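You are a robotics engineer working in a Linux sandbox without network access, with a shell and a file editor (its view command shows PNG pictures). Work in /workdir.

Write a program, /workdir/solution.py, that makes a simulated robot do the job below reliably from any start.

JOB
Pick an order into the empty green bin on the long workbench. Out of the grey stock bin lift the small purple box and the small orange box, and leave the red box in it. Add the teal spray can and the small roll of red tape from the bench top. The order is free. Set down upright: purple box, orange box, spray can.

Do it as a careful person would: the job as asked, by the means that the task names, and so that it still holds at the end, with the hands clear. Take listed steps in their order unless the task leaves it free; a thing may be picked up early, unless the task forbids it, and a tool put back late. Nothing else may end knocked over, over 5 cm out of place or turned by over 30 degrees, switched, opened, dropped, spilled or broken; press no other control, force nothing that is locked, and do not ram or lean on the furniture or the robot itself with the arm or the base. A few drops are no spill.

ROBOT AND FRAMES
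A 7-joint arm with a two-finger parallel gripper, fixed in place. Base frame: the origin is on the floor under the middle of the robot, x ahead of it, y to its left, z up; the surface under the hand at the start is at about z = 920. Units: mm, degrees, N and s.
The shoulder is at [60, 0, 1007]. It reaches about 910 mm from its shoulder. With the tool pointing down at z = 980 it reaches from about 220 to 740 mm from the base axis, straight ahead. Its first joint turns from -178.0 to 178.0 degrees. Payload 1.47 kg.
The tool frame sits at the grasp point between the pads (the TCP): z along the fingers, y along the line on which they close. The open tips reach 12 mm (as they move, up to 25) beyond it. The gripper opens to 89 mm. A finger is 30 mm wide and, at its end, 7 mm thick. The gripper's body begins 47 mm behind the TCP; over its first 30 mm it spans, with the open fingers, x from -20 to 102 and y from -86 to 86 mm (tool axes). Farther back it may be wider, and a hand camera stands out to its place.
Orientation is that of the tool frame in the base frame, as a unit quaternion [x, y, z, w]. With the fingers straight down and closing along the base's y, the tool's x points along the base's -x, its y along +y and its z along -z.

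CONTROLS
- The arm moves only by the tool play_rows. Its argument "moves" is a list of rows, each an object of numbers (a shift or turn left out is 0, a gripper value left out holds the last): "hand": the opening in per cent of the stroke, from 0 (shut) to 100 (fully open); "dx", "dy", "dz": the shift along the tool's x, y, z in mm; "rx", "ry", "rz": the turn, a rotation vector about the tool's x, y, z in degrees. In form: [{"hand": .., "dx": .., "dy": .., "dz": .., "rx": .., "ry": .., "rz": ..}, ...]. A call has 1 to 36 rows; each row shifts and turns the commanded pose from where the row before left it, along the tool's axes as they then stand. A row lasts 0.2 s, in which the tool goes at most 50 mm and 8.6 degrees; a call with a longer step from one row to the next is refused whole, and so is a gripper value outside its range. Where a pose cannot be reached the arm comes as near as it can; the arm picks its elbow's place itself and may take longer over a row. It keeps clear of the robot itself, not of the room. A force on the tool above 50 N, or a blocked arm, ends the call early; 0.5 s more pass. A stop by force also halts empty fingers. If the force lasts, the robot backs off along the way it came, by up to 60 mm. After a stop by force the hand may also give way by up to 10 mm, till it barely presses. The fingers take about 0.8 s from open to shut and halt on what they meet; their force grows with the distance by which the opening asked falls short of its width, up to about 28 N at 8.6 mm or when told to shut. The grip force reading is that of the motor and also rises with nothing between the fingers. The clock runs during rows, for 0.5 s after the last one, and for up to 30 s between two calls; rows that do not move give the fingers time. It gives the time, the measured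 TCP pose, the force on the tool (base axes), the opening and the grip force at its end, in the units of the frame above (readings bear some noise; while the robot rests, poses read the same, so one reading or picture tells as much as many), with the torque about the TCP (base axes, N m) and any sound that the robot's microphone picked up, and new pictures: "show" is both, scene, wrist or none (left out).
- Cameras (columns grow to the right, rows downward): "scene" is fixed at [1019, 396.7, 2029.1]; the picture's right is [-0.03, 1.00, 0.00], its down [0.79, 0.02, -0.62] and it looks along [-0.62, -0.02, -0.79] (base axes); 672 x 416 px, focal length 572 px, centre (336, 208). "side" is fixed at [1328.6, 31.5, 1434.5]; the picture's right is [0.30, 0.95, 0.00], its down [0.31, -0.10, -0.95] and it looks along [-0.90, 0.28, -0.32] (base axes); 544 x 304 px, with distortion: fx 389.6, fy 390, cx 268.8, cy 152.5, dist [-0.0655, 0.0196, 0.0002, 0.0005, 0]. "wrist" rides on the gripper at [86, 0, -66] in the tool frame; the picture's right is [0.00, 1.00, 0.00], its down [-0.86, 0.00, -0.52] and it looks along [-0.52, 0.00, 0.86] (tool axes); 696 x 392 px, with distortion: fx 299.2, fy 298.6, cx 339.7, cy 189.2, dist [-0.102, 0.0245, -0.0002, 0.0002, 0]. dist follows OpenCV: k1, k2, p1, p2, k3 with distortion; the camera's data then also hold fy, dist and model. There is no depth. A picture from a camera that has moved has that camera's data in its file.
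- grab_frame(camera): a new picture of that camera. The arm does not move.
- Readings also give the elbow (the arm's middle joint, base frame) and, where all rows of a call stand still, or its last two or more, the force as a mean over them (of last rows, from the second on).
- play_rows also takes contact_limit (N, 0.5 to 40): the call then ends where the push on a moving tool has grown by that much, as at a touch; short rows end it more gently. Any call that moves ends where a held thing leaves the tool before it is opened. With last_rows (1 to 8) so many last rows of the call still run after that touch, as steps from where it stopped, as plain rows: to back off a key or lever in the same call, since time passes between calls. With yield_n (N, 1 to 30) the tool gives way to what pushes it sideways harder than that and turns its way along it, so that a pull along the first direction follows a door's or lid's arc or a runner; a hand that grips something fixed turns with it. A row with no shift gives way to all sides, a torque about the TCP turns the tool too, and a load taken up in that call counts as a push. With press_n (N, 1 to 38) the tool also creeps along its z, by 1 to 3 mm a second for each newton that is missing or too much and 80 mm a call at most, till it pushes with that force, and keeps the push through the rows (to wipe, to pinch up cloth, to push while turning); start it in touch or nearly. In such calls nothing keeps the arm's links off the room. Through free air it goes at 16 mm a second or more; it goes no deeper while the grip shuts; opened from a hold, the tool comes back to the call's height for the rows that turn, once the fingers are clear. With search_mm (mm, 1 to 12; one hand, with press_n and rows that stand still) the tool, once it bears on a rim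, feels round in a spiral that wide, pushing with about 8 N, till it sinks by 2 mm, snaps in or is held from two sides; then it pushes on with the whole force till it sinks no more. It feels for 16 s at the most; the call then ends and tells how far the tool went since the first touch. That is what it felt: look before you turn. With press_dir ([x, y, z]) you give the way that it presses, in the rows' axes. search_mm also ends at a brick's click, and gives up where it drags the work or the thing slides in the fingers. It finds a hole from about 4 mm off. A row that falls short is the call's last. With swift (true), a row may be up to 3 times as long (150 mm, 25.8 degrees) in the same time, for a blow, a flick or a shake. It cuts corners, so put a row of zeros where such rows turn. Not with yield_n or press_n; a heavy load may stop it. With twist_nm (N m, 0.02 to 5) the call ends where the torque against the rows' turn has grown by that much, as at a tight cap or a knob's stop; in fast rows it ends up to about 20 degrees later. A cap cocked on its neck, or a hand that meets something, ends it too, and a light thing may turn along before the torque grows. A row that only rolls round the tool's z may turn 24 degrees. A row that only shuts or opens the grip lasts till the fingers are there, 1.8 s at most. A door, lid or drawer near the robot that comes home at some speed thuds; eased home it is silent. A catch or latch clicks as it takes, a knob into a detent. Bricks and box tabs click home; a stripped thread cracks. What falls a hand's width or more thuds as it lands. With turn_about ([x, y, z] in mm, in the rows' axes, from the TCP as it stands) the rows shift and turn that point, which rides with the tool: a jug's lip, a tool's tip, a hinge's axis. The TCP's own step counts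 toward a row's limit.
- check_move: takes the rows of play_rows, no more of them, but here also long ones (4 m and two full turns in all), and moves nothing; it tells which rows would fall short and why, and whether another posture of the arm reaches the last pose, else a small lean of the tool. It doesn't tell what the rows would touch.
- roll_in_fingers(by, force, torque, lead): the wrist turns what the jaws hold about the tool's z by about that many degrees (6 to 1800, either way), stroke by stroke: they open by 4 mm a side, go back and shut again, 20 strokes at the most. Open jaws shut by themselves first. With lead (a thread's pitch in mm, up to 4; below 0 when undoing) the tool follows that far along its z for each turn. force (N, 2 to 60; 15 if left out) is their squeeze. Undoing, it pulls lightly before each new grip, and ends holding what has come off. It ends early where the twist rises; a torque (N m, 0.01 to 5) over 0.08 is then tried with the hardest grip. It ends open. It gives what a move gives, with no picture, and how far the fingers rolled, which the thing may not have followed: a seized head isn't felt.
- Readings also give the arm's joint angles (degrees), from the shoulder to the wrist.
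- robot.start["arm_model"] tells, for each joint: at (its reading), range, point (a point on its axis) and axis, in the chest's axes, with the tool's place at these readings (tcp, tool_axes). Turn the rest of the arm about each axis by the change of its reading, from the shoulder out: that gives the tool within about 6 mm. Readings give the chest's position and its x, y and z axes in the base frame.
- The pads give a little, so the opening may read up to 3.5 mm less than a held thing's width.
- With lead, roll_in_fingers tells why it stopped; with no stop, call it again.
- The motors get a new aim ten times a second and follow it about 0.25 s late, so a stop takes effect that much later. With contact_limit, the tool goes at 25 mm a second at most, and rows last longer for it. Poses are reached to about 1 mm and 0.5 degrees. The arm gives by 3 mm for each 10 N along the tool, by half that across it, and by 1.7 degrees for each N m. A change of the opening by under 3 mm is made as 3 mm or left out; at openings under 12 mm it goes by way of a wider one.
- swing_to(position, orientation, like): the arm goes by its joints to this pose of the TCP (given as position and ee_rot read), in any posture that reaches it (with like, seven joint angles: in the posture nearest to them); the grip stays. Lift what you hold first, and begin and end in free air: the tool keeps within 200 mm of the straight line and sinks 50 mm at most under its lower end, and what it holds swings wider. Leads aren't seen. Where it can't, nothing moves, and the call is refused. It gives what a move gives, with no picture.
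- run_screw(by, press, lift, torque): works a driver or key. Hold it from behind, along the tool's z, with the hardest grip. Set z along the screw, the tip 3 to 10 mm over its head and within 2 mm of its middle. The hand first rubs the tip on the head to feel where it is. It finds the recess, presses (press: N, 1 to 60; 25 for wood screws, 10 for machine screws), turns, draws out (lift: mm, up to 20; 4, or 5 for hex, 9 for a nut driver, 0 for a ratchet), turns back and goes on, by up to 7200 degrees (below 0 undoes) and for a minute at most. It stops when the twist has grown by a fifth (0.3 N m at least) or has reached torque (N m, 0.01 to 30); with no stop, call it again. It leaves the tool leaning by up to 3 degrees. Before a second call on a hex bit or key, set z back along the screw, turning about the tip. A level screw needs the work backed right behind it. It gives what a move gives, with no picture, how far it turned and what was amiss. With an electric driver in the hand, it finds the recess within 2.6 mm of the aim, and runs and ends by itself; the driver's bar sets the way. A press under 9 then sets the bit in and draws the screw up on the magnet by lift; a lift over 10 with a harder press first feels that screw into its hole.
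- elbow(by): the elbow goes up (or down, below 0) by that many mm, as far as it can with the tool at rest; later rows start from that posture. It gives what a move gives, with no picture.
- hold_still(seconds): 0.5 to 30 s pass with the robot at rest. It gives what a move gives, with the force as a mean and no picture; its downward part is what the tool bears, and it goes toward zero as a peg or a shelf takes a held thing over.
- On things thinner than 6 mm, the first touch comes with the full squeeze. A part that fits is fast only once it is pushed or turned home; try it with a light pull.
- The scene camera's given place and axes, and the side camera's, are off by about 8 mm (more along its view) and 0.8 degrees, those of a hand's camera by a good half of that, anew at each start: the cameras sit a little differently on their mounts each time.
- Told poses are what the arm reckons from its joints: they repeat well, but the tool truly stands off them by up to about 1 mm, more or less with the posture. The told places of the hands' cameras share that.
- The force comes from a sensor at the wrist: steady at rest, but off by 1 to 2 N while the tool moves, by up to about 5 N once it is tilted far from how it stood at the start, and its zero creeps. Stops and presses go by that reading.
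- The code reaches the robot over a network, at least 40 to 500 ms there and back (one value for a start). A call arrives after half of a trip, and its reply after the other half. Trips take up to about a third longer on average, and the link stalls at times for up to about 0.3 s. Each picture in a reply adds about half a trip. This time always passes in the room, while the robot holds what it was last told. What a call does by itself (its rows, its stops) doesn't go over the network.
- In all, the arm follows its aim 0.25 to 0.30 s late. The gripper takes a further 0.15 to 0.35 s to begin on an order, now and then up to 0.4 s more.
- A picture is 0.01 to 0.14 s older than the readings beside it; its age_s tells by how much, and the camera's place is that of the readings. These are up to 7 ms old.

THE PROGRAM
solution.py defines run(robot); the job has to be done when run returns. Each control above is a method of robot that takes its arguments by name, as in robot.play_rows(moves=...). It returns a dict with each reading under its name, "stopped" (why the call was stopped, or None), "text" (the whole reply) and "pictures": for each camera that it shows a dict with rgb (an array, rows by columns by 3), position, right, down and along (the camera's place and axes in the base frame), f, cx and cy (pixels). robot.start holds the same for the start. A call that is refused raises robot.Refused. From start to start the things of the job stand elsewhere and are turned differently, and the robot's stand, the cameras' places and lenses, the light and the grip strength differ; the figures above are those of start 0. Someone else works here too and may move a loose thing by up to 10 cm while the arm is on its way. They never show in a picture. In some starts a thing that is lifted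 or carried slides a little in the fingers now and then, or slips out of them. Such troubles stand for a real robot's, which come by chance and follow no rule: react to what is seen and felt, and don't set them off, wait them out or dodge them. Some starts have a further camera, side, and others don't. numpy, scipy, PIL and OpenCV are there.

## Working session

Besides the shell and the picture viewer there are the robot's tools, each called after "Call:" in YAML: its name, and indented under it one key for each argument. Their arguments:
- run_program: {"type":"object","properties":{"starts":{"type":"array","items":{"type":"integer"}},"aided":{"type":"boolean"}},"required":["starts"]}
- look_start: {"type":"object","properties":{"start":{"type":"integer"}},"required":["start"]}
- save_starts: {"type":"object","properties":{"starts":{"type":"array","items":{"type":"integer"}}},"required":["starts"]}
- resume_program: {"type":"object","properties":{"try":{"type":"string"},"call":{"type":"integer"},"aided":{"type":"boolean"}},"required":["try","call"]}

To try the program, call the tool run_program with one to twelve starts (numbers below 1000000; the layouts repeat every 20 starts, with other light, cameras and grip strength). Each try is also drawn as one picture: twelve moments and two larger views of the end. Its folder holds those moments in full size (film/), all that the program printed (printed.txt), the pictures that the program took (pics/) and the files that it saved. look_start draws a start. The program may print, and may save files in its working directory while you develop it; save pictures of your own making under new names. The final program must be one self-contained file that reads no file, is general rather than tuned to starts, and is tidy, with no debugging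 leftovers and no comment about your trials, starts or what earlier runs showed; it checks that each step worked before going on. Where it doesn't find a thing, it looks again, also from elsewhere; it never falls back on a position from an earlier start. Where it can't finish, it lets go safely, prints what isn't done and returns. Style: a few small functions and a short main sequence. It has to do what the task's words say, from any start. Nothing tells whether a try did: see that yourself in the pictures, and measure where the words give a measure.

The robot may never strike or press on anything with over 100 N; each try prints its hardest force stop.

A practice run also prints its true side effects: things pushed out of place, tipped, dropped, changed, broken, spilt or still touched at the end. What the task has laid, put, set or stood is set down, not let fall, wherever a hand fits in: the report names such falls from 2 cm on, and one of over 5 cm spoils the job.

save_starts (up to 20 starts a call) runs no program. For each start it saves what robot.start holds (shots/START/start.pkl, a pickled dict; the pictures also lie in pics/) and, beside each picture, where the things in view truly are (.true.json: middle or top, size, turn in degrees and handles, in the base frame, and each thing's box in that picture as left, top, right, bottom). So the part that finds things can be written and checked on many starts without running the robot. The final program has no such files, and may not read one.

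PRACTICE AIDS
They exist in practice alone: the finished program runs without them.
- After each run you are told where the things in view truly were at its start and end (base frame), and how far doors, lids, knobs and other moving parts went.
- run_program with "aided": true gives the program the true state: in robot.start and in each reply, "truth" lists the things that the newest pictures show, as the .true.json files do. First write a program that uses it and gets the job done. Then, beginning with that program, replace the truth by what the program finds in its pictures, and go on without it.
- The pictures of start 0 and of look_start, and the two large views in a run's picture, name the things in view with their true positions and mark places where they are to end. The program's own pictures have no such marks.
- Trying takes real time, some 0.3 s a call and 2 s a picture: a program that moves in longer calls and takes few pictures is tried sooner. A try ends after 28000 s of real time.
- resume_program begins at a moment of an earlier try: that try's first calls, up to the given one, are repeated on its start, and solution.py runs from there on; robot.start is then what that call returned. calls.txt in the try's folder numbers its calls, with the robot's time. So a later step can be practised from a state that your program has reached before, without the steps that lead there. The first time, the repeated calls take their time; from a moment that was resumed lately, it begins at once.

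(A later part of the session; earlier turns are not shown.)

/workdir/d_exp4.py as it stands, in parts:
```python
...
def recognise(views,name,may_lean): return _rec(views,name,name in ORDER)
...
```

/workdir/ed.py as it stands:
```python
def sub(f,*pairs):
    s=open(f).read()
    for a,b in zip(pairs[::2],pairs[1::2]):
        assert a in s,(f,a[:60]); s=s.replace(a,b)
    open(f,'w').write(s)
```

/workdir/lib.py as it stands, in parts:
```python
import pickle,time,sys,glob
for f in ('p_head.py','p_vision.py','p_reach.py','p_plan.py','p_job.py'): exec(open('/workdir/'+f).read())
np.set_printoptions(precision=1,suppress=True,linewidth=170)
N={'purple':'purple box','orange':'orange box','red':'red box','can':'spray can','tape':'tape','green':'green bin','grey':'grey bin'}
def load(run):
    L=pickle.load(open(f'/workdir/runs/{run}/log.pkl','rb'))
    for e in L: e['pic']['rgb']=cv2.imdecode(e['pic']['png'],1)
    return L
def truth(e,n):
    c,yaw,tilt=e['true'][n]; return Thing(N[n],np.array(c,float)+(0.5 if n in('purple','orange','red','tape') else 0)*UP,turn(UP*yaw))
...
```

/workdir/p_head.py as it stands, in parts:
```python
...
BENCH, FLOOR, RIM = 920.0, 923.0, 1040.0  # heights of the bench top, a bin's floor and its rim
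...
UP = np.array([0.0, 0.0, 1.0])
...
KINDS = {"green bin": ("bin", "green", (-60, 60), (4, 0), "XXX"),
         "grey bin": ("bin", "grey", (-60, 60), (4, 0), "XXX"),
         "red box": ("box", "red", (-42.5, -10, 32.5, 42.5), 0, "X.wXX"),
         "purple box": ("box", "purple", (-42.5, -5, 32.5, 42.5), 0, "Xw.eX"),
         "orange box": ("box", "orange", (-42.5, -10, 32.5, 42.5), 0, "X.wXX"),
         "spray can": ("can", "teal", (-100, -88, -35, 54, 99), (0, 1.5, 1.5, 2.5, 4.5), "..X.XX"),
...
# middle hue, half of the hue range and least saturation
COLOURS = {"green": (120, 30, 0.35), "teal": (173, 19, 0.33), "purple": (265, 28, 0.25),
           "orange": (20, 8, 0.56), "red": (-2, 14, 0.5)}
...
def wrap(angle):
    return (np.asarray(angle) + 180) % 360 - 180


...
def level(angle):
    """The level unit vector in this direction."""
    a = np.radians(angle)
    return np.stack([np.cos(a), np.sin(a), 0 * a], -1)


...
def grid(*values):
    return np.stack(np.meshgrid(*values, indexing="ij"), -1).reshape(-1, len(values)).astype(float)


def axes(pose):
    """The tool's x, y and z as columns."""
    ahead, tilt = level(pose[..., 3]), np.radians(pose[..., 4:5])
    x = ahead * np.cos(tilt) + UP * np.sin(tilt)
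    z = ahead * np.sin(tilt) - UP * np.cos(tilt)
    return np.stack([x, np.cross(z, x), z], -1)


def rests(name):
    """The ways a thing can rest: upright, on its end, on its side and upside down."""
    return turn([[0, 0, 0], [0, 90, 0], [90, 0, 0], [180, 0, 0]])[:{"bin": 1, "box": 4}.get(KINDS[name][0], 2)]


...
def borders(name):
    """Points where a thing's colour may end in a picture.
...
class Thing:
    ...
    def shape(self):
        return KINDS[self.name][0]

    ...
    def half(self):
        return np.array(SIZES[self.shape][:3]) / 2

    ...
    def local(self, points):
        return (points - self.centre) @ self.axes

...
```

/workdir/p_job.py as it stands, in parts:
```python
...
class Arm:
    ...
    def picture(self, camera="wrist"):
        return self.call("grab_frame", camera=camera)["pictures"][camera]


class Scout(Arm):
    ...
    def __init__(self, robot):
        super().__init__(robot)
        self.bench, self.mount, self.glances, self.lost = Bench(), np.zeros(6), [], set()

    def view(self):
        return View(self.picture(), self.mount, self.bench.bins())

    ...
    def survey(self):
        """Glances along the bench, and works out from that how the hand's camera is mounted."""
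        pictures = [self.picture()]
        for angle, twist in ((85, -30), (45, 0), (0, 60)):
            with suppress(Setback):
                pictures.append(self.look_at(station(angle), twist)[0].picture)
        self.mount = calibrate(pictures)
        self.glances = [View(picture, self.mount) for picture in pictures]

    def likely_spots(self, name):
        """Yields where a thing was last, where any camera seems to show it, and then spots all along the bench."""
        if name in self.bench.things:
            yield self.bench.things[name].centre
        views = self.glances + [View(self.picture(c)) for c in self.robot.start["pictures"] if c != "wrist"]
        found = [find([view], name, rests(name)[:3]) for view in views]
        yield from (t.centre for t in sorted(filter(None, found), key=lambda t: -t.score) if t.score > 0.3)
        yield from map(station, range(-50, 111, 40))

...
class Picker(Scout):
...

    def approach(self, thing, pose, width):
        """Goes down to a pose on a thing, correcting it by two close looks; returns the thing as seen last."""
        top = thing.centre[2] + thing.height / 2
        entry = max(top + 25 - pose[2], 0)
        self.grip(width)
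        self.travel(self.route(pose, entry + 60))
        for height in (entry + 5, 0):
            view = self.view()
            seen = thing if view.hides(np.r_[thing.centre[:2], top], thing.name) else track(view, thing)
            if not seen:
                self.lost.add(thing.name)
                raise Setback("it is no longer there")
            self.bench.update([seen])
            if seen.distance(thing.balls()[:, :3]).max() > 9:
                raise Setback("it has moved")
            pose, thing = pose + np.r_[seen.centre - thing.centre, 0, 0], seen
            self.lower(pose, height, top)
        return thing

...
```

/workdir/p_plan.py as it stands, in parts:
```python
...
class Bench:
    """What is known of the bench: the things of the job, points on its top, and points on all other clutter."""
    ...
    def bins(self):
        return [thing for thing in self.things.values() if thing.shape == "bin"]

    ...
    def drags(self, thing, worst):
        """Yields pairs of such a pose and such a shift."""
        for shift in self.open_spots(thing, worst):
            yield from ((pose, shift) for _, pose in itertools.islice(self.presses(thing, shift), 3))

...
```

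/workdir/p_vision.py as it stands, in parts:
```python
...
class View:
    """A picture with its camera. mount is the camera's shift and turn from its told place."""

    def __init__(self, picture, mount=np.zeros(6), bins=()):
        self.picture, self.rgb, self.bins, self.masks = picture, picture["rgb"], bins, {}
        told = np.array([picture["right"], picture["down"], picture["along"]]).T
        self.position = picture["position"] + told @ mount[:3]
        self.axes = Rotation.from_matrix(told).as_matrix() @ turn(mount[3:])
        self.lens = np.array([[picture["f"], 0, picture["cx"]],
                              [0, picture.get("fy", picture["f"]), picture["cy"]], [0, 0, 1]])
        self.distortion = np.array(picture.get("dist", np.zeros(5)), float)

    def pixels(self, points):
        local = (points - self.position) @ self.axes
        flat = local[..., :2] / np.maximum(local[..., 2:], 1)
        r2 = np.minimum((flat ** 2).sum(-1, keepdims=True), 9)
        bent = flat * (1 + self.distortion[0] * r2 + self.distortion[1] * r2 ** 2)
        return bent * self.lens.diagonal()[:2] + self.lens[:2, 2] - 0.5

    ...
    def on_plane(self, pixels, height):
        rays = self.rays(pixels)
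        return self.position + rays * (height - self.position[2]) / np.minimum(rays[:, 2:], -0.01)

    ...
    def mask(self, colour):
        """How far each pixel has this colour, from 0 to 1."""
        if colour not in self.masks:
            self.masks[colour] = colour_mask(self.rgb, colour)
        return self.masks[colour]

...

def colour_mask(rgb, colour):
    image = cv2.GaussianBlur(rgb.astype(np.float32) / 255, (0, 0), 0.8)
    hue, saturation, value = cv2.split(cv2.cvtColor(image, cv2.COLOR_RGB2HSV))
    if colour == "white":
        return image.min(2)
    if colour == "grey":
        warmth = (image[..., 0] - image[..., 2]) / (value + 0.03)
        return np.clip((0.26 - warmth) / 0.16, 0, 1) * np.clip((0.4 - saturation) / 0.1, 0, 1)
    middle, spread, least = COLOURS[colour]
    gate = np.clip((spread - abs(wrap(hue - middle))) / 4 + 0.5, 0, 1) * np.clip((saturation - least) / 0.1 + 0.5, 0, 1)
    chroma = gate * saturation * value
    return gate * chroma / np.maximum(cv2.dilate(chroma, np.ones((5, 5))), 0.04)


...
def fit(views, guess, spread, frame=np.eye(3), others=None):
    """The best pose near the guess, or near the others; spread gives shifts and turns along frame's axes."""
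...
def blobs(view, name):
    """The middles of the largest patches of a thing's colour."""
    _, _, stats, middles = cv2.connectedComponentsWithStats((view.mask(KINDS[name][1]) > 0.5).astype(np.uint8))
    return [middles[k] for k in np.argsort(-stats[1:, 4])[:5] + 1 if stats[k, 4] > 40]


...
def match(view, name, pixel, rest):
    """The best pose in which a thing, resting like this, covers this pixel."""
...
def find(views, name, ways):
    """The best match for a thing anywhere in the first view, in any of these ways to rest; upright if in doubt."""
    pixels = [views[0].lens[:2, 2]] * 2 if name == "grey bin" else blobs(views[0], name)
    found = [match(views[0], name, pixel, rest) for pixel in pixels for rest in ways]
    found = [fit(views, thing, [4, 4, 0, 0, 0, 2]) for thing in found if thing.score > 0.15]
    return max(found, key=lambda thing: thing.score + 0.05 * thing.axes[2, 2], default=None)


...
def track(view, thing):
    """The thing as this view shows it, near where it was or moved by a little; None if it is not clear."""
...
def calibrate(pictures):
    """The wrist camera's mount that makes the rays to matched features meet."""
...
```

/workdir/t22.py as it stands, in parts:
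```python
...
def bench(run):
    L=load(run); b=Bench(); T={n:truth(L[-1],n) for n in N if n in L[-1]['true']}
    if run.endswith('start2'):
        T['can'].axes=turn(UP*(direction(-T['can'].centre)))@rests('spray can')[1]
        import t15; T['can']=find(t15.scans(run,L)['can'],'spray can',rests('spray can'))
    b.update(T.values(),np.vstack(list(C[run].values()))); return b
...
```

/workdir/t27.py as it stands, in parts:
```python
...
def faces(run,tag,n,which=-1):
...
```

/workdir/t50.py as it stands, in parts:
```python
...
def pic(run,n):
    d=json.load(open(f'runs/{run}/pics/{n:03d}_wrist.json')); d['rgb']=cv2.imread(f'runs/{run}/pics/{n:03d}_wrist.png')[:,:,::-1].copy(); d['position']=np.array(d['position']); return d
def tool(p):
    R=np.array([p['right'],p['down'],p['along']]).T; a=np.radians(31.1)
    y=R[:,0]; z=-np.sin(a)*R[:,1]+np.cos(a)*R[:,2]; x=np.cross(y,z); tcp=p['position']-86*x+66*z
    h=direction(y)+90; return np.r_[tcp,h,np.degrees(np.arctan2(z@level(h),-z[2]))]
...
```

View /workdir/v/s.png

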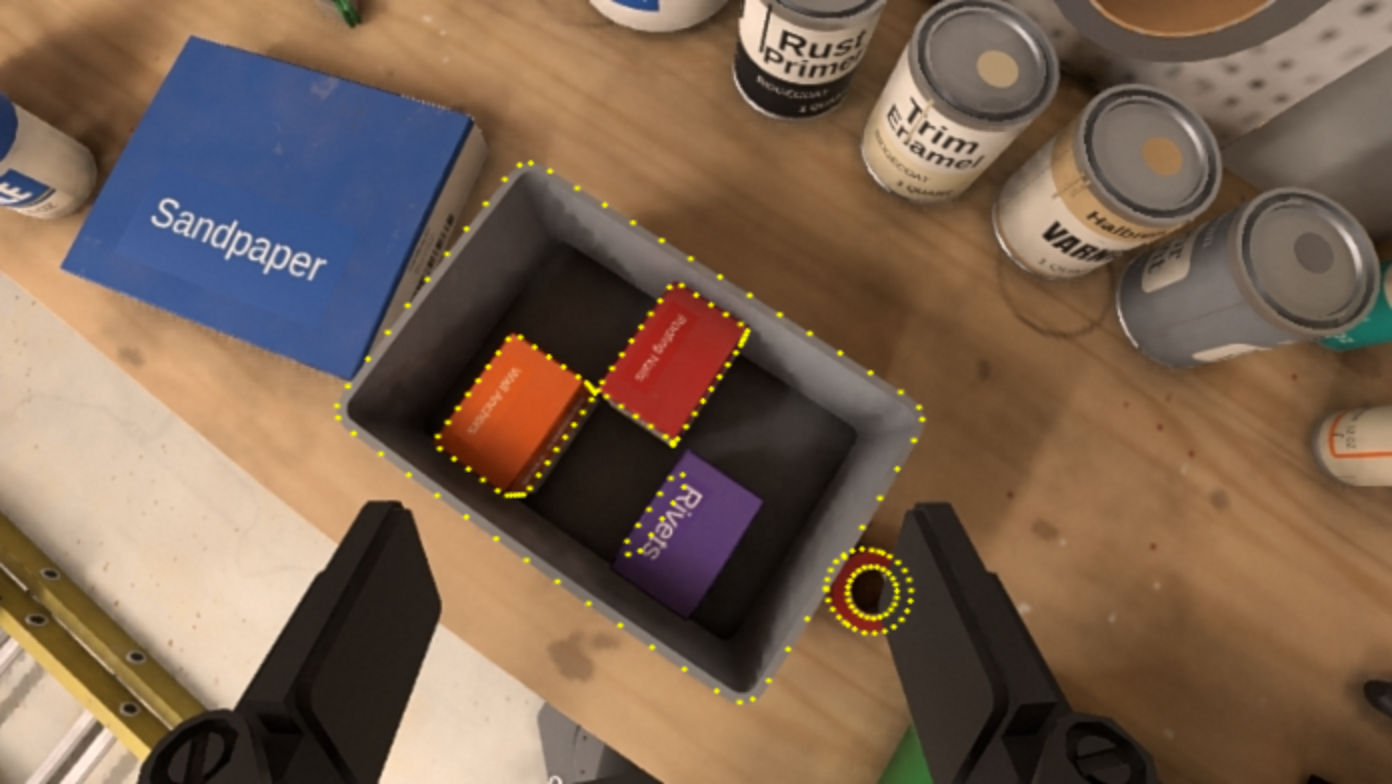

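```bash
cd /workdir
ls runs/*/log.pkl | wc -l; ls -d runs/*/ | wc -l; ls runs/*/log.pkl | sed 's/runs.//;s/.log.pkl//' | tr '\n' ' '; ls shots | tr '\n' ' '; nproc; free -g; df -h . | tail -1
```

```text
87
127
003_start0 003_start1 003_start3 004_start0 004_start1 004_start3 004_start4 004_start5 004_start7 004_start8 004_start9 007_start10 007_start11 007_start12 007_start13 007_start14 007_start15 007_start16 007_start17 007_start18 007_start20 007_start21 007_start23 008_start2 008_start6 009_start41 009_start45 009_start49 010_start51 010_start52 010_start53 010_start55 010_start57 011_start40 011_start43 011_start44 011_start47 011_start48 011_start50 011_start54 011_start56 011_start58 011_start59 012_start40 013_start45 014_start0 015_start7 016_start2 017_start22 018_start22 019_start22 019_start23 019_start26 019_start35 019_start39 019_start43 021_start21 021_start22 021_start23 021_start26 021_start39 021_start43 022_start20 022_start24 022_start25 022_start27 022_start28 022_start29 022_start30 022_start31 022_start32 022_start46 023_start23 024_start22 025_start23 026_start22 027_start33 027_start34 027_start47 030_start201 030_start203 030_start207 031_start201 031_start210 032_start22 034_start230 035_start230 0 1 10 11 12 13 14 15 16 17 18 19 2 20 21 22 23 24 246 25 26 27 28 29 3 30 31 32 33 34 35 36 37 38 39 4 40 41 42 43 44 45 46 47 48 49 5 50 51 52 53 54 55 56 57 58 59 6 7 8 9 2
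               total        used        free      shared  buff/cache   available
Mem:               3           0           3           0           0           3
Swap:              0           0           0
/dev/vda        252G  6.9G   75G   9% /
```

```bash
cd /workdir; export OMP_NUM_THREADS=1; cat > t52.py <<'E'
from lib import *
import os
out={}
seen=set()
def white(rgb):
    im=cv2.GaussianBlur(rgb.astype('f4'),(0,0),1.5).reshape(-1,3)
    lo,hi=im.min(1),im.max(1)
    ok=(hi<245)&(lo>0.62*hi)&(hi>60)
    return im[ok]
for f in sorted(glob.glob('runs/*/log.pkl'))[11:]:
    run=f.split('/')[1]; s=int(run.split('start')[1])
    if s in seen: continue
    try: L=[e for e in load(run) if e['cam']=='wrist']
    except Exception as x: print(run,x); continue
    if len(L)<10: continue
    seen.add(s); rec={k:[] for k in N}; W=[]; F=[]
    for e in L:
        v=View(e['pic'],e.get('mount') if e.get('mount') is not None else np.zeros(6))
        rgb=cv2.GaussianBlur(v.rgb.astype('f4'),(0,0),1)
        if len(W)<4: W.append(white(v.rgb))
        if e['w']>87: F.append(np.r_[rgb[300:330,195:215].reshape(-1,3),rgb[300:330,445:465].reshape(-1,3)].mean(0))
        for k in ('purple','orange','red','can','tape','green'):
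            if k not in e['true'] or e['true'][k][2]: continue
            t=truth(e,k)
            if k=='tape': P=t.centre+level(np.arange(0,360,30))*24+9.5*UP
            elif k=='green': P=t.centre+grid([-60,0,60],[-100,0,100],[-57])@t.axes.T
            else: P=t.centre+(grid([-.5,0,.5],[-.5,0,.5],[1])*t.half)@t.axes.T
            u=v.pixels(P).round().astype(int)
            if (u<3).any() or (u>[690,388]).any() or ((P-v.position)@v.axes)[:,2].min()<60: continue
            c=np.median(rgb[u[:,1],u[:,0]],0)
            if (c.max()-c.min())/c.max()>0.25: rec[k].append(np.r_[c,np.linalg.norm(t.centre-v.position)])
    out[s]=dict(rec={k:np.array(x) for k,x in rec.items()},W=np.vstack(W)[::20],F=np.array(F))
pickle.dump(out,open('hues.pkl','wb')); print(len(out))
E
time python t52.py
cat > t53.py <<'E'
from lib import *
out=pickle.load(open('hues.pkl','rb'))
def hsv(c): return cv2.cvtColor((np.reshape(c,(-1,1,3))/255).astype('f4'),cv2.COLOR_RGB2HSV)[:,0]
rows=[]
for s,o in out.items():
    W=o['W']; b=W[W.min(1)>np.percentile(W.min(1),70)].mean(0); F=np.median(o['F'],0) if len(o['F']) else b*np.nan
    line=f'{s:4d} W {b[0]/b[1]:.2f} {b[2]/b[1]:.2f} F {F[0]/F[1]:.2f} {F[2]/F[1]:.2f} '
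    for k,c in (('can','teal'),('green','green'),('purple','purple'),('orange','orange'),('tape','red')):
        r=o['rec'][k]
        if len(r):
            h=hsv(r[:,:3]); d=wrap(h[:,0]-COLOURS[c][0]); ok=abs(d)<(35 if k in('can','green','purple') else 12)
            if ok.sum(): line+=f'| {k} {np.median(d[ok])+COLOURS[c][0]:4.0f} {d[ok].min()+COLOURS[c][0]:4.0f} {d[ok].max()+COLOURS[c][0]:4.0f} s{np.median(h[ok,1]):.2f} '
    rows.append((b[0]/b[2],line))
for _,l in sorted(rows): print(l)
E
python t53.py
```

```text
45
  35 W 0.96 1.01 F 1.01 0.95 | can  175  174  177 s0.64 | green  121   89  152 s0.55 | purple  256  253  259 s0.49 | orange   19   18   23 s0.76 | tape    2   -1    6 s0.69 
  50 W 0.98 1.03 F 1.11 0.94 | can  178  178  181 s0.61 | green  119  106  132 s0.58 | purple  259  257  262 s0.51 | orange   20   18   21 s0.82 | tape    5    1    8 s0.59 
  52 W 0.95 0.99 F 1.07 0.86 | can  174  172  175 s0.60 | green  112  108  131 s0.61 | purple  257  256  258 s0.49 | orange   20   19   22 s0.79 | tape    7    2   10 s0.64 
  25 W 0.97 1.00 F 0.96 0.89 | can  176  175  178 s0.63 | green  121   87  137 s0.62 | purple  256  254  257 s0.51 | orange   19   18   24 s0.77 | tape    3   -4    9 s0.70 
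  21 W 0.98 1.00 F 0.87 0.82 | can  175  175  176 s0.63 | green  113   87  135 s0.55 | purple  259  255  261 s0.49 | orange   19   18   22 s0.77 | tape    5   -1    9 s0.79 
  26 W 0.98 1.01 F 1.09 0.80 | can  173  165  176 s0.56 | green  109  100  140 s0.52 | purple  259  257  263 s0.49 | orange   19   18   20 s0.76 | tape    4    1   10 s0.75 
  39 W 0.97 0.99 F 1.17 0.77 | can  173  167  174 s0.64 | green  118   86  154 s0.55 | purple  260  256  264 s0.47 | orange   19   11   20 s0.79 | tape    4    3    6 s0.72 
  20 W 0.96 0.98 F 1.08 0.72 | can  170  169  172 s0.63 | green  114  105  135 s0.61 | purple  259  257  263 s0.47 | orange   20   19   21 s0.77 | tape    5    1    8 s0.76 
  45 W 0.96 0.98 F 0.99 0.87 | can  173  172  174 s0.62 | green  122  110  125 s0.62 | purple  258  257  259 s0.47 | orange   20   19   21 s0.79 | tape    4    3    9 s0.66 
  31 W 0.97 0.98 F 0.97 0.77 | can  173  172  174 s0.61 | green  106   85  150 s0.57 | purple  258  249  262 s0.47 | orange   19   18   21 s0.76 | tape    3    0   10 s0.71 
  47 W 0.98 0.98 F 0.99 0.80 | can  171  170  172 s0.60 | green  107  103  126 s0.58 | purple  260  259  262 s0.48 | orange   20   19   21 s0.80 | tape    5    3    8 s0.74 
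   0 W 0.99 0.99 F 0.94 0.80 | can  172  171  176 s0.60 | green  115   89  136 s0.53 | purple  261  258  263 s0.47 | orange   18   18   21 s0.76 | tape    4    1   10 s0.74 
  58 W 0.97 0.97 F 0.99 0.94 | can  170  170  172 s0.58 | green  118  107  130 s0.59 | purple  260  260  261 s0.48 | orange   19   19   20 s0.79 | tape    7    4    9 s0.62 
  56 W 0.99 0.98 F 1.01 0.96 | can  172  172  173 s0.59 | green  110  102  128 s0.57 | purple  261  257  262 s0.46 | orange   19   19   20 s0.76 | tape    6    0    9 s0.57 
   7 W 1.00 0.99 F 1.09 0.79 | can  172  170  173 s0.58 | green  105  102  134 s0.59 | purple  262  254  266 s0.48 | orange   18   15   19 s0.79 | tape    4    3    9 s0.76 
  51 W 0.99 0.98 F 1.11 0.88 | can  174  169  175 s0.58 | green  108  102  135 s0.56 | purple  259  258  260 s0.49 | orange   19   18   19 s0.77 | tape    5    2    9 s0.60 
 201 W 1.01 0.99 F 0.96 0.79 | can  172  171  173 s0.63 | green  109   95  147 s0.53 | purple  265  259  270 s0.48 | orange   18   14   22 s0.82 | tape    6    1    8 s0.78 
  24 W 0.98 0.96 F 1.02 0.86 | can  174  172  181 s0.62 | green  113   85  129 s0.59 | purple  259  254  265 s0.47 | orange   20   18   23 s0.78 | tape    7    1   10 s0.78 
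  28 W 0.99 0.96 F 1.15 0.76 | can  170  169  172 s0.59 | green  112   87  126 s0.54 | purple  263  260  270 s0.46 | orange   19   17   22 s0.79 | tape    5    2    9 s0.72 
  59 W 1.01 0.98 F 1.02 0.95 | can  170  169  171 s0.57 | green  112  107  126 s0.59 | purple  264  263  264 s0.47 | orange   18   17   19 s0.78 | tape    7    4    9 s0.65 
 203 W 0.99 0.96 F 1.05 0.81 | can  168  167  172 s0.63 | green  111   99  153 s0.61 | purple  265  262  267 s0.45 | orange   20   14   21 s0.79 | tape    6    3    9 s0.73 
  55 W 0.98 0.94 F 1.03 0.90 | can  170  170  171 s0.57 | green  120  107  129 s0.60 | purple  259  258  261 s0.46 | orange   20   19   23 s0.80 | tape    4    4    7 s0.65 
  43 W 1.01 0.98 F 1.04 0.94 | green  127  125  129 s0.54 | purple  253  249  257 s0.35 | orange   21   19   22 s0.81 | tape    5    4    5 s0.74 
  34 W 1.01 0.97 F 1.06 0.90 | can  170  168  173 s0.59 | green  110   94  126 s0.55 | purple  265  258  274 s0.48 | orange   19   11   31 s0.80 | tape    4    3    8 s0.73 
  30 W 1.01 0.96 F 1.13 0.81 | can  171  170  172 s0.60 | green  107   85  127 s0.65 | purple  266  261  271 s0.47 | orange   19   17   23 s0.81 | tape    4    2    8 s0.73 
  40 W 1.01 0.97 F 1.16 0.76 | can  170  169  171 s0.59 | green  107  104  125 s0.60 | purple  264  263  265 s0.47 | orange   19   18   20 s0.79 | tape    5    4    8 s0.77 
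  48 W 0.97 0.93 F 1.08 0.80 | can  167  166  168 s0.60 | green  120  107  127 s0.58 | purple  262  261  264 s0.44 | orange   22   21   22 s0.78 | tape    6    5    9 s0.68 
  23 W 1.00 0.96 F 1.02 0.91 | can  170  170  172 s0.60 | green  113   95  125 s0.57 | purple  264  262  282 s0.46 | orange   19   18   21 s0.81 | tape    5    4    8 s0.76 
  32 W 0.98 0.93 F 1.06 0.82 | can  168  167  169 s0.62 | green  104   88  117 s0.65 | purple  264  260  268 s0.45 | orange   20   19   24 s0.81 | tape    7    4    9 s0.74 
  29 W 1.01 0.95 F 0.89 0.81 | can  170  169  171 s0.60 | green  109   93  154 s0.55 | purple  266  258  274 s0.45 | orange   19   18   21 s0.79 | tape    7    2   10 s0.77 
 207 W 1.01 0.95 F 1.04 0.76 | can  168  167  171 s0.58 | green  103   87  118 s0.58 | purple  266  262  276 s0.45 | orange   19   18   23 s0.79 | tape    6    4   10 s0.78 
  54 W 1.01 0.95 F 1.13 0.85 | can  170  169  170 s0.58 | green  117   99  123 s0.55 | purple  267  266  268 s0.46 | orange   19   18   20 s0.79 | tape    4    3    5 s0.67 
   2 W 1.02 0.96 F 1.10 0.81 | green  111  101  124 s0.55 | purple  267  265  270 s0.46 | orange   18   17   20 s0.79 | tape    4    3    5 s0.72 
  44 W 1.01 0.95 F 1.15 0.83 | can  169  168  171 s0.59 | green  111   91  128 s0.61 | purple  266  264  267 s0.45 | orange   18   18   19 s0.79 | tape    3    3    4 s0.72 
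 230 W 1.00 0.93 F 1.04 0.97 | can  169  168  170 s0.65 | green   98   86  151 s0.42 | purple  266  259  278 s0.41 | tape    6    5    7 s0.79 
  49 W 1.02 0.95 F 1.05 0.90 | can  169  168  169 s0.59 | green  107   92  124 s0.53 | purple  266  262  268 s0.43 | orange   19   18   20 s0.80 | tape    9    8    9 s0.72 
  27 W 1.01 0.94 F 1.04 0.88 | can  167  166  173 s0.61 | green  102   86  114 s0.62 | purple  266  262  269 s0.46 | orange   19   18   26 s0.80 | tape    5    3   10 s0.78 
  53 W 1.00 0.93 F 1.01 0.84 | can  167  165  169 s0.58 | green  106  102  116 s0.53 | purple  266  264  269 s0.44 | orange   20   20   21 s0.81 | tape    6    5   10 s0.75 
  57 W 1.02 0.95 F 1.10 0.72 | can  169  167  170 s0.58 | green  115  107  129 s0.47 | purple  265  261  267 s0.48 | orange   20   19   21 s0.84 | tape    8    3   10 s0.63 
  46 W 1.01 0.93 F 1.05 0.86 | can  164  153  169 s0.55 | green  104   91  115 s0.57 | purple  268  265  274 s0.43 | orange   20   18   23 s0.79 | tape    8    3    9 s0.80 
  33 W 1.02 0.94 F 1.05 0.90 | can  169  168  170 s0.61 | green  104   91  123 s0.58 | purple  267  264  269 s0.45 | orange   19   15   21 s0.80 | tape    6    2    9 s0.76 
 210 W 1.01 0.92 F 1.15 0.74 | can  167  165  168 s0.60 | green  103   87  120 s0.60 | purple  269  266  278 s0.43 | orange   19   17   23 s0.81 | tape    6    3    9 s0.76 
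  22 W 1.05 0.95 F 1.14 0.83 | green  101   91  116 s0.58 | purple  271  269  275 s0.45 | orange   18   17   23 s0.80 | tape    4    3    7 s0.73 
   6 W 1.09 0.92 F 1.27 0.77 | can  163  162  165 s0.46 | green   96   89  116 s0.60 | purple  275  273  277 s0.45 | orange   18   17   19 s0.84 | tape    7    7   10 s0.77 
  41 W 1.09 0.91 F 1.13 0.87 | can  163  161  163 s0.55 | green  102   95  121 s0.61 | purple  276  274  279 s0.42 | orange   20   18   20 s0.86 | tape    7    6   10 s0.71 
real	0m24.075s
user	0m22.084s
sys	0m1.204s
```

```bash
cd /workdir; export OMP_NUM_THREADS=1; cat ed.py; cp p_vision.py p_vision_036.txt; cp p_head.py p_head_036.txt; cp p_job.py p_job_036.txt
python - <<'E'
from ed import sub
sub('p_vision.py','''    """A picture with its camera. mount is the camera's shift and turn from its told place."""

    def __init__(self, picture, mount=np.zeros(6), bins=()):
        self.picture, self.rgb, self.bins, self.masks = picture, picture["rgb"], bins, {}
''','''    """A picture with its camera: mount is the shift and turn from its told place, cast its colour for white."""

    def __init__(self, picture, mount=np.zeros(6), cast=np.ones(3), bins=()):
        self.picture, self.rgb, self.cast, self.bins, self.masks = picture, picture["rgb"], cast, bins, {}
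''','colour_mask(self.rgb, colour)','colour_mask(self.rgb / self.cast, colour)',
'''def colour_mask(rgb''','''def colour_cast(pictures):
    """The colour in which a camera shows white: that of the brighter of its nearly grey pixels."""
    pixels = np.vstack([cv2.GaussianBlur(picture["rgb"], (0, 0), 1.5).reshape(-1, 3) for picture in pictures])
    grey = pixels[(pixels.min(1) > 0.62 * pixels.max(1)) & (pixels.max(1) < 245)]
    white = grey[grey.min(1) >= np.percentile(grey.min(1), 70)].mean(0)
    return white / white[1]


def colour_mask(rgb''',
'''    """The middles of the largest patches of a thing's colour."""
    _, _, stats, middles = cv2.connectedComponentsWithStats((view.mask(KINDS[name][1]) > 0.5).astype(np.uint8))
    return [middles[k] for k in np.argsort(-stats[1:, 4])[:5] + 1 if stats[k, 4] > 40]
''','''    """The pixels of each of the largest patches of a thing's colour."""
    _, labels, stats, _ = cv2.connectedComponentsWithStats((view.mask(KINDS[name][1]) > 0.5).astype(np.uint8))
    return [np.argwhere(labels.T == k) for k in np.argsort(-stats[1:, 4])[:5] + 1 if stats[k, 4] > 40]


def cover(view, thing, blob):
    """The share of a blob that lies within the thing's coloured faces."""
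    points, _, normals, _ = borders(thing.name)
    shown = points[((thing.local(view.position) - points) * normals).sum(1) > 0]
    canvas = np.zeros(view.rgb.shape[:2], np.uint8)
    if len(shown):
        corners = view.pixels(thing.centre + shown @ thing.axes.T).round().astype(np.int32)
        cv2.fillConvexPoly(canvas, cv2.convexHull(corners), 1)
    return canvas.T[tuple(blob.T)].mean()
''',
'''    pixels = [views[0].lens[:2, 2]] * 2 if name == "grey bin" else blobs(views[0], name)
    found = [match(views[0], name, pixel, rest) for pixel in pixels for rest in ways]
    found = [fit(views, thing, [4, 4, 0, 0, 0, 2]) for thing in found if thing.score > 0.15]
    return max(found, key=lambda thing: thing.score + 0.05 * thing.axes[2, 2], default=None)
''','''    view, found = views[0], []
    middle = view.lens[None, :2, 2].astype(int)
    for blob, rest in itertools.product([middle] * 2 if name == "grey bin" else blobs(view, name), ways):
        thing = match(view, name, blob.mean(0), rest)
        if thing.score > 0.15:
            thing = fit(views, thing, [4, 4, 0, 0, 0, 2])
            found.append((thing.score + 0.05 * thing.axes[2, 2] + 0.4 * min(cover(view, thing, blob), 0.8), thing))
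    return max(found, key=lambda pair: pair[0], default=(0, None))[1]
''')
sub('p_job.py','''        self.bench, self.mount, self.glances, self.lost = Bench(), np.zeros(6), [], set()
''','''        self.bench, self.glances, self.lost = Bench(), [], set()
        self.mount, self.cast = np.zeros(6), np.ones(3)
''','View(self.picture(), self.mount, self.bench.bins())','View(self.picture(), self.mount, self.cast, self.bench.bins())',
'''how the hand's camera is mounted."""''','''how the hand's camera is mounted and shows colours."""''',
'''        self.mount = calibrate(pictures)
        self.glances = [View(picture, self.mount) for picture in pictures]
''','''        self.mount, self.cast = calibrate(pictures), colour_cast(pictures)
        self.glances = [View(picture, self.mount, self.cast) for picture in pictures]
''','''        views = self.glances + [View(self.picture(c)) for c in self.robot.start["pictures"] if c != "wrist"]
''','''        fixed = [self.picture(camera) for camera in self.robot.start["pictures"] if camera != "wrist"]
        views = self.glances + [View(picture, cast=colour_cast([picture])) for picture in fixed]
''')
E
cat > t54.py <<'E'
# hue spread after balancing
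from lib import *
out=pickle.load(open('hues.pkl','rb'))
def hsv(c): return cv2.cvtColor((np.reshape(c,(-1,1,3))/255).astype('f4'),cv2.COLOR_RGB2HSV)[:,0]
for k,c in (('can','teal'),('green','green'),('purple','purple'),('orange','orange'),('tape','red'),('red','red')):
  for bal in (0,1):
    M=[];A=[];S=[]
    for s,o in out.items():
        W=o['W']; b=W[W.min(1)>np.percentile(W.min(1),70)].mean(0); r=o['rec'][k]
        if not len(r): continue
        h=hsv(r[:,:3]/(b/b[1] if bal else 1)); d=wrap(h[:,0]-COLOURS[c][0]); ok=abs(d)<(35 if k in('can','green','purple') else 12)
        if ok.sum(): M.append(np.median(d[ok])+COLOURS[c][0]); A+=list(d[ok]+COLOURS[c][0]); S+=list(h[ok,1])
    print(k,bal,'run medians',np.percentile(M,[0,10,50,90,100]),'all',np.percentile(A,[0,1,5,50,95,99,100]),'sat',(100*np.percentile(S,[1,5,50])).round())
E
python t54.py; python - <<'E'
from t50 import *
run='036_start246'; P=[pic(run,n) for n in (1,6,12,17)]
cast=colour_cast(P); print((cast*100).round()); mount=calibrate(P)
for n,xy in ((332,(330,290)),(332,(330,345)),(330,(330,310)),(164,(305,140))):
    im=pic(run,n)['rgb'][xy[1]-3:xy[1]+4,xy[0]-3:xy[0]+4].reshape(-1,3).mean(0)/cast
    print(n,im,cv2.cvtColor((im/255).astype('f4')[None,None],cv2.COLOR_RGB2HSV)*[1,100,100])
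for c in (np.ones(3),cast):
  views=[View(pic(run,n),mount,c) for n in (40,43,45,47,49)]
  for r in rests('purple box'):
    t=find(views,'purple box',[r]); print(t.centre,t.axes[2],round(t.score,2),round(cover(views[0],t,blobs(views[0],'purple box')[0]),2))
E
```

```text
def sub(f,*pairs):
    s=open(f).read()
    for a,b in zip(pairs[::2],pairs[1::2]):
        assert a in s,(f,a[:60]); s=s.replace(a,b)
    open(f,'w').write(s)
can 0 run medians [162.5 167.  170.4 174.1 178.3] all [152.7 162.  165.8 170.5 175.6 177.3 180.7] sat [42. 51. 60.]
can 1 run medians [171.2 172.4 174.  175.7 177.4] all [161.5 166.4 171.5 173.9 176.7 178.3 187.1] sat [42. 51. 60.]
green 0 run medians [ 95.7 102.4 109.8 120.3 126.8] all [ 85.2  86.8  92.5 111.2 128.4 137.  154.2] sat [28. 36. 57.]
green 1 run medians [100.3 105.  111.4 120.2 128.9] all [ 85.5  88.3  95.6 112.4 129.3 135.8 154. ] sat [25. 33. 56.]
purple 0 run medians [252.6 258.2 263.9 267.6 275.6] all [248.6 252.7 256.3 263.1 270.9 276.  282.3] sat [35. 41. 47.]
purple 1 run medians [250.1 259.5 261.8 263.3 263.5] all [246.5 250.3 258.  261.9 264.9 268.  278.2] sat [37. 45. 48.]
orange 0 run medians [17.8 18.4 19.1 20.4 21.6] all [11.3 16.1 17.8 19.1 21.1 22.7 31. ] sat [64. 74. 79.]
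orange 1 run medians [17.6 18.1 18.6 19.7 21.2] all [ 9.  15.5 17.4 18.6 20.6 21.9 30.5] sat [62. 74. 79.]
tape 0 run medians [2.5 3.7 4.9 7.2 8.8] all [-3.9  0.5  2.1  5.   8.8  9.7 10. ] sat [46. 56. 73.]
tape 1 run medians [2.1 2.8 4.4 6.5 8.2] all [-3.6 -0.4  1.2  4.2  8.4  9.5 10. ] sat [45. 54. 73.]
red 0 run medians [1.1 1.7 2.9 3.9 4.5] all [0.2 0.9 1.3 2.7 4.2 4.5 5.2] sat [67. 69. 72.]
red 1 run medians [1.  1.6 2.1 2.6 2.7] all [-2.1  0.8  1.1  2.1  2.8  3.   3.3] sat [66. 69. 72.]
[111. 100.  89.]
332 [31.2 62.1 55.2] [[[166.7  49.7  24.3]]]
332 [31.2 60.3 53.6] [[[166.1  48.3  23.7]]]
330 [42.2 98.2 89.7] [[[170.9  57.   38.5]]]
164 [ 86.1  64.8 124.6] [[[261.4  48.   48.9]]]
[168.9 496.6 962.5] [0. 0. 1.] 0.59 0.99
[178.3 486.1 965. ] [-1.  0.  0.] 0.75 0.16
[162.6 504.1 950. ] [0. 1. 0.] 0.5 0.69
[168.9 496.6 962.5] [ 0.  0. -1.] 0.59 0.99
[169.6 497.  962.5] [0. 0. 1.] 0.81 1.0
[169.7 478.2 965. ] [-1.  0.  0.] 0.56 0.47
[194.9 468.8 950. ] [0. 1. 0.] 0.49 0.66
[169.6 497.  962.5] [ 0.  0. -1.] 0.81 1.0
```

```bash
cd /workdir; export OMP_NUM_THREADS=1; python - <<'E'
from ed import sub
sub('p_head.py','"green": (120, 30, 0.35), "teal": (173, 19, 0.33), "purple": (265, 28, 0.25)','"green": (117, 31, 0.35), "teal": (173, 21, 0.33), "purple": (263, 30, 0.25)')
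E
cat > t55.py <<'E'
from lib import *
part=int(sys.argv[1]); mode=sys.argv[2]
G={'same':np.ones(3),'warm':np.array([1.08,1,0.9]),'cool':np.array([0.92,1,1.08]),'raw':np.ones(3)}[mode]
runs=[]; seen=set()
for f in sorted(glob.glob('runs/*/log.pkl'))[::-1]:
    run=f.split('/')[1]; s=int(run.split('start')[1])
    if s in seen or run<'014' or run[:3] in('023','024','025','026','032','034','035'): continue
    seen.add(s); runs.append(run)
for run in runs[part::2]:
    L=[e for e in load(run) if e['cam']=='wrist']
    for e in L: e['pic']['rgb']=np.clip(e['pic']['rgb']*G,0,255).astype('u1')
    cast=colour_cast([e['pic'] for e in L if e['tag'].startswith('survey')][:4]) if mode!='raw' else np.ones(3)
    i=0; bins=[]
    while i<len(L):
        e=L[i]
        def V(e): return View(e['pic'],e['mount'],cast,bins)
        def T(e,k):
            t=truth(e,k)
            return t
        bins=[truth(e,k) for k in('green','grey') if k in e['true']]
        if e['tag'].startswith('scan') and i+4<len(L) and all(x['tag']==e['tag'] and np.linalg.norm(x['p']-e['p'])<45 for x in L[i:i+5]):
            views=[V(x) for x in L[i:i+5]]; mid=views[0].on_plane(views[0].lens[:2,2],BENCH)[0]
            for k in N:
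                if k in e['true'] and not e['true'][k][2] and (np.linalg.norm((e['true'][k][0]-mid)[:2])<150 or e['tag']=='scan_'+k and np.linalg.norm((e['true'][k][0]-mid)[:2])<250):
                    t=recognise(views,N[k],False); tr=truth(e,k)
                    print('scan',run,e['n'],k,*((round(t.score,2),round(np.linalg.norm((t.centre-tr.centre)[:2]),1),round(t.axes[2,2],1)) if t else (0,999,0)),flush=True)
            i+=5; continue
        if e['tag'].startswith('approach'):
            k=e['tag'][9:]
            if k in e['true'] and not e['true'][k][2] and e['w']>60 and np.linalg.norm((e['true'][k][0]-e['p'])[:2])<40 and e['p'][2]>e['true'][k][0][2]+truth(e,k).half[2]+15:
                tr=truth(e,k); t=track(V(e),replace(tr,centre=tr.centre+[2,-2,0]))
                print('track',run,e['n'],k,*((round(t.score,2),round(np.linalg.norm((t.centre-tr.centre)[:2]),1),round(t.axes[2,2],1)) if t else (0,999,0)),flush=True)
        i+=1
E
cat > t56.py <<'E'
import sys,glob,numpy as np
for mode in sys.argv[1:]:
    R=[l.split() for f in glob.glob(f'v/ev_{mode}_*.txt') for l in open(f)]
    print(mode)
    for kind in('scan','track'):
        for k in('green','grey','red','purple','orange','can','tape'):
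            r=[x for x in R if x[0]==kind and x[3]==k]
            if r:
                a=np.array([x[4:] for x in r],float); bad=[(x[1],x[2],*x[4:]) for x in r if float(x[5])>7 or float(x[6])<.9]
                print(f'  {kind} {k} n{len(r)} score',np.percentile(a[:,0],[0,5,50]).round(2),'err',np.percentile(a[:,1],[50,95]).round(1),bad[:5])
E
(for m in raw same warm cool; do python t55.py 0 $m > v/ev_${m}_0.txt; done) & (for m in raw same warm cool; do python t55.py 1 $m > v/ev_${m}_1.txt; done); wait; python t56.py raw same warm cool
```

```text
raw
  scan green n31 score [0.72 0.74 0.83] err [1.7 2.7] []
  scan grey n29 score [0.66 0.74 0.88] err [1.7 2.9] []
  scan red n29 score [0.65 0.69 0.74] err [1.5 2.6] []
  scan purple n37 score [0.68 0.74 0.78] err [1.6 2.7] []
  scan orange n29 score [0.58 0.6  0.69] err [1.9 3.2] []
  scan can n32 score [0.61 0.62 0.78] err [1.6 3.3] []
  scan tape n32 score [0.82 0.84 0.88] err [1.4 2.5] []
  track purple n62 score [0.55 0.63 0.73] err [1.8 3.7] []
  track orange n57 score [0.6  0.62 0.72] err [1.8 3.7] []
  track can n51 score [0.44 0.48 0.61] err [1.8 3.6] []
  track tape n67 score [0.   0.   0.79] err [  1.8 999. ] [('021_start43', '93', '0', '999', '0'), ('021_start43', '95', '0', '999', '0'), ('022_start30', '96', '0', '999', '0'), ('021_start39', '89', '0', '999', '0'), ('021_start39', '91', '0', '999', '0')]
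same
  scan green n31 score [0.68 0.7  0.82] err [1.5 2.6] []
  scan grey n29 score [0.7  0.74 0.84] err [1.4 2.8] []
  scan red n29 score [0.66 0.69 0.77] err [1.6 2.5] []
  scan purple n37 score [0.73 0.76 0.79] err [1.6 2.7] []
  scan orange n29 score [0.6  0.62 0.69] err [1.9 3.2] []
  scan can n32 score [0.61 0.62 0.78] err [1.6 3.5] []
  scan tape n32 score [0.85 0.86 0.88] err [1.4 2.5] []
  track purple n62 score [0.55 0.63 0.72] err [1.9 4. ] []
  track orange n57 score [0.61 0.63 0.73] err [1.8 3.8] []
  track can n51 score [0.43 0.48 0.6 ] err [1.7 3.4] []
  track tape n67 score [0.   0.   0.78] err [  1.9 999. ] [('022_start30', '96', '0', '999', '0'), ('021_start39', '89', '0', '999', '0'), ('021_start39', '91', '0', '999', '0'), ('021_start21', '80', '0', '999', '0'), ('021_start43', '93', '0', '999', '0')]
warm
  scan green n31 score [0.69 0.72 0.82] err [1.5 3. ] []
  scan grey n29 score [0.8  0.81 0.86] err [1.5 2.9] []
  scan red n29 score [0.66 0.69 0.76] err [1.5 2.6] []
  scan purple n37 score [0.73 0.76 0.79] err [1.6 2.6] []
  scan orange n29 score [0.6  0.61 0.68] err [1.9 3.1] []
  scan can n32 score [0.61 0.62 0.78] err [1.6 3.4] []
  scan tape n32 score [0.83 0.84 0.88] err [1.4 2.5] []
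  track purple n62 score [0.55 0.65 0.73] err [1.8 4. ] []
  track orange n57 score [0.61 0.62 0.73] err [1.7 3.8] []
  track can n51 score [0.43 0.48 0.6 ] err [1.8 3.6] []
  track tape n67 score [0.   0.   0.78] err [  1.9 999. ] [('022_start30', '96', '0', '999', '0'), ('021_start39', '89', '0', '999', '0'), ('021_start39', '91', '0', '999', '0'), ('021_start21', '80', '0', '999', '0'), ('021_start43', '93', '0', '999', '0')]
cool
  scan green n31 score [0.47 0.72 0.82] err [1.5 2.7] [('014_start0', '21', '0.47', '22.9', '1.0')]
  scan grey n29 score [0.5  0.52 0.77] err [1.4 2.7] []
  scan red n29 score [0.66 0.69 0.77] err [1.5 2.6] []
  scan purple n37 score [0.73 0.76 0.79] err [1.5 2.7] []
  scan orange n29 score [0.61 0.62 0.69] err [1.8 3.2] []
  scan can n32 score [0.61 0.62 0.78] err [1.6 3.4] []
  scan tape n32 score [0.84 0.85 0.88] err [1.4 2.6] []
  track purple n62 score [0.56 0.63 0.72] err [1.8 4. ] []
  track orange n57 score [0.61 0.63 0.73] err [1.7 3.6] []
  track can n51 score [0.41 0.47 0.6 ] err [1.8 3.3] []
  track tape n67 score [0.   0.   0.75] err [  1.9 999. ] [('022_start30', '96', '0', '999', '0'), ('021_start39', '89', '0', '999', '0'), ('021_start39', '91', '0', '999', '0'), ('021_start21', '80', '0', '999', '0'), ('021_start43', '93', '0', '999', '0')]
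```

```bash
cd /workdir; export OMP_NUM_THREADS=1; cat > t57.py <<'E'
from t50 import *
import os
rows=[]
for d in sorted(glob.glob('runs/0[23]*')):
    run=d.split('/')[1]
    if run[:3] not in('028','029','033','036'): continue
    ns=sorted(int(f[-14:-11]) for f in glob.glob(d+'/pics/0[012]?_wrist.json'))[1:5]
    P=[pic(run,n) for n in ns]
    c=colour_cast(P); line=f'{run} {ns} {(c*100).round()} '
    for G in ([1.08,1,.9],[.92,1,1.08]):
        line+=str((100*colour_cast([{'rgb':np.clip(p['rgb']*G,0,255).astype('u1')} for p in P])/c/G).round())
    line+=' each '+' '.join(str((colour_cast([p])*100).round()[::2]) for p in P)
    print(line)
E
python t57.py; grep -h "grey\|green" v/ev_cool_*.txt | sort -k5 -n | head -5
```

```text
028_start115 [1, 6, 12, 16] [102. 100.  96.] [100. 100. 100.][101. 100.  98.] each [101.  98.] [103.  94.] [104.  93.] [101.  96.]
028_start116 [1, 7, 13, 17] [103. 100.  92.] [ 97. 100. 103.][104. 100.  94.] each [101.  94.] [106.  88.] [106.  89.] [103.  92.]
028_start117 [1, 7, 13, 17] [ 97. 100.  97.] [ 99. 100. 101.][102. 100.  97.] each [98. 98.] [97. 96.] [99. 95.] [96. 98.]
028_start118 [1, 9, 15, 18] [ 95. 100.  96.] [ 99. 100. 100.][101. 100.  98.] each [95. 98.] [96. 94.] [99. 92.] [95. 96.]
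029_start200 [1, 7, 13, 18] [ 99. 100.  97.] [ 99. 100. 101.][103. 100.  95.] each [101.  93.] [99. 96.] [100.  95.] [98. 98.]
029_start201 [1, 7, 13, 17] [101. 100.  98.] [ 99. 100. 100.][101. 100.  98.] each [101. 100.] [102.  96.] [103.  95.] [100.  99.]
029_start202 [1, 7, 13, 17] [101. 100.  93.] [100. 100. 100.][103. 100.  96.] each [101.  95.] [102.  92.] [105.  90.] [101.  94.]
029_start203 [1, 7, 13, 17] [ 99. 100.  95.] [ 99. 100. 100.][101. 100.  98.] each [98. 97.] [100.  94.] [99. 95.] [99. 95.]
029_start204 [1, 6, 12, 16] [100. 100.  98.] [ 97. 100. 103.][102. 100.  96.] each [ 98. 102.] [103.  93.] [104.  93.] [ 97. 101.]
029_start205 [1, 6, 12, 17] [ 99. 100.  94.] [ 99. 100. 101.][102. 100.  97.] each [105.  89.] [98. 96.] [99. 94.] [101.  92.]
029_start206 [1, 7, 13, 17] [ 98. 100.  95.] [ 95. 100. 106.][103. 100.  95.] each [96. 97.] [100.  93.] [105.  87.] [ 93. 101.]
029_start207 [1, 7, 13, 17] [101. 100.  95.] [ 99. 100. 100.][100. 100.  99.] each [101.  97.] [101.  93.] [101.  94.] [101.  95.]
029_start208 [1, 6, 12, 16] [100. 100.  96.] [ 99. 100. 100.][101. 100.  98.] each [99. 98.] [101.  95.] [102.  94.] [100.  96.]
029_start209 [1, 7, 13, 17] [105. 100.  97.] [ 99. 100. 100.][102. 100.  97.] each [105.  98.] [106.  95.] [109.  93.] [105.  98.]
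033_start211 [1, 7, 13, 17] [103. 100.  95.] [100. 100. 100.][101. 100.  99.] each [103.  97.] [104.  93.] [105.  93.] [103.  95.]
033_start212 [1, 7, 13, 17] [ 98. 100.  97.] [ 99. 100. 101.][101. 100.  98.] each [98. 99.] [98. 96.] [101.  95.] [97. 98.]
033_start213 [1, 6, 12, 16] [102. 100.  95.] [100. 100. 100.][101. 100.  98.] each [101.  96.] [102.  93.] [104.  92.] [101.  95.]
033_start214 [1, 6, 12, 17] [103. 100.  92.] [ 99. 100. 101.][102. 100.  96.] each [102.  94.] [103.  90.] [105.  89.] [102.  93.]
033_start219 [1, 7, 13, 17] [101. 100.  91.] [100. 100. 100.][100. 100.  99.] each [101.  92.] [101.  90.] [101.  91.] [100.  92.]
033_start221 [1, 9, 15, 18] [ 97. 100.  98.] [ 99. 100. 101.][101. 100.  98.] each [ 96. 101.] [97. 97.] [101.  94.] [96. 99.]
033_start222 [1, 8, 14, 18] [100. 100.  98.] [ 97. 100. 103.][102. 100.  97.] each [ 97. 102.] [101.  96.] [108.  88.] [100.  97.]
033_start223 [1, 7, 13, 17] [ 96. 100. 100.] [ 99. 100. 100.][101. 100.  98.] each [ 96. 101.] [ 96. 100.] [98. 98.] [ 96. 101.]
033_start226 [1, 6, 12, 16] [102. 100.  97.] [ 99. 100. 101.][103. 100.  95.] each [100.  98.] [104.  94.] [107.  91.] [100.  98.]
033_start227 [1, 6, 12, 16] [ 98. 100.  95.] [ 99. 100. 100.][100. 100.  99.] each [98. 96.] [98. 94.] [97. 95.] [97. 95.]
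033_start230 [1, 6, 12, 16] [100. 100.  93.] [ 99. 100. 100.][103. 100.  96.] each [99. 95.] [101.  92.] [104.  89.] [99. 94.]
033_start235 [1, 10, 16, 20] [102. 100.  97.] [100. 100. 100.][101. 100.  98.] each [101.  99.] [103.  95.] [105.  94.] [102.  97.]
036_start240 [1, 8, 14, 19] [ 96. 100.  98.] [100. 100. 100.][101. 100.  98.] each [ 95. 101.] [96. 97.] [98. 96.] [95. 99.]
036_start241 [1, 7, 13, 18] [100. 100.  95.] [100. 100. 100.][101. 100.  98.] each [100.  97.] [101.  93.] [102.  92.] [99. 95.]
036_start242 [1, 6, 12, 17] [102. 100.  98.] [ 99. 100. 101.][103. 100.  95.] each [101. 100.] [103.  96.] [107.  92.] [102.  99.]
036_start243 [1, 6, 12, 16] [103. 100.  94.] [ 99. 100. 100.][101. 100.  99.] each [103.  94.] [102.  93.] [102.  94.] [102.  95.]
036_start244 [1, 6, 12, 17] [103. 100.  94.] [100. 100. 100.][101. 100.  98.] each [103.  96.] [104.  93.] [105.  92.] [103.  95.]
036_start245 [1, 9, 15, 19] [ 99. 100.  95.] [ 98. 100. 102.][101. 100.  98.] each [107.  85.] [97. 98.] [99. 96.] [101.  93.]
036_start246 [1, 6, 12, 17] [111. 100.  89.] [ 99. 100. 101.][100. 100.  99.] each [111.  90.] [112.  88.] [112.  89.] [111.  90.]
036_start247 [1, 9, 15, 19] [ 99. 100.  99.] [ 99. 100. 100.][101. 100.  97.] each [ 98. 100.] [99. 97.] [101.  96.] [98. 99.]
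036_start248 [1, 7, 13, 17] [103. 100.  95.] [100. 100. 100.][100. 100.  99.] each [103.  97.] [104.  94.] [103.  95.] [103.  95.]
036_start249 [1, 9, 15, 19] [102. 100.  95.] [100. 100. 100.][102. 100.  97.] each [101.  98.] [103.  93.] [106.  91.] [102.  95.]
036_start250 [1, 7, 13, 17] [103. 100.  94.] [ 99. 100. 100.][102. 100.  96.] each [103.  96.] [104.  92.] [107.  90.] [103.  94.]
036_start251 [1, 6, 12, 17] [ 99. 100.  96.] [ 99. 100. 100.][102. 100.  97.] each [99. 97.] [100.  95.] [102.  93.] [99. 97.]
scan 014_start0 21 green 0.47 22.9 1.0
scan 021_start22 31 grey 0.5 2.2 1.0
scan 022_start29 32 grey 0.51 2.7 1.0
scan 021_start26 33 grey 0.53 0.3 1.0
scan 022_start24 32 grey 0.65 1.0 1.0
```

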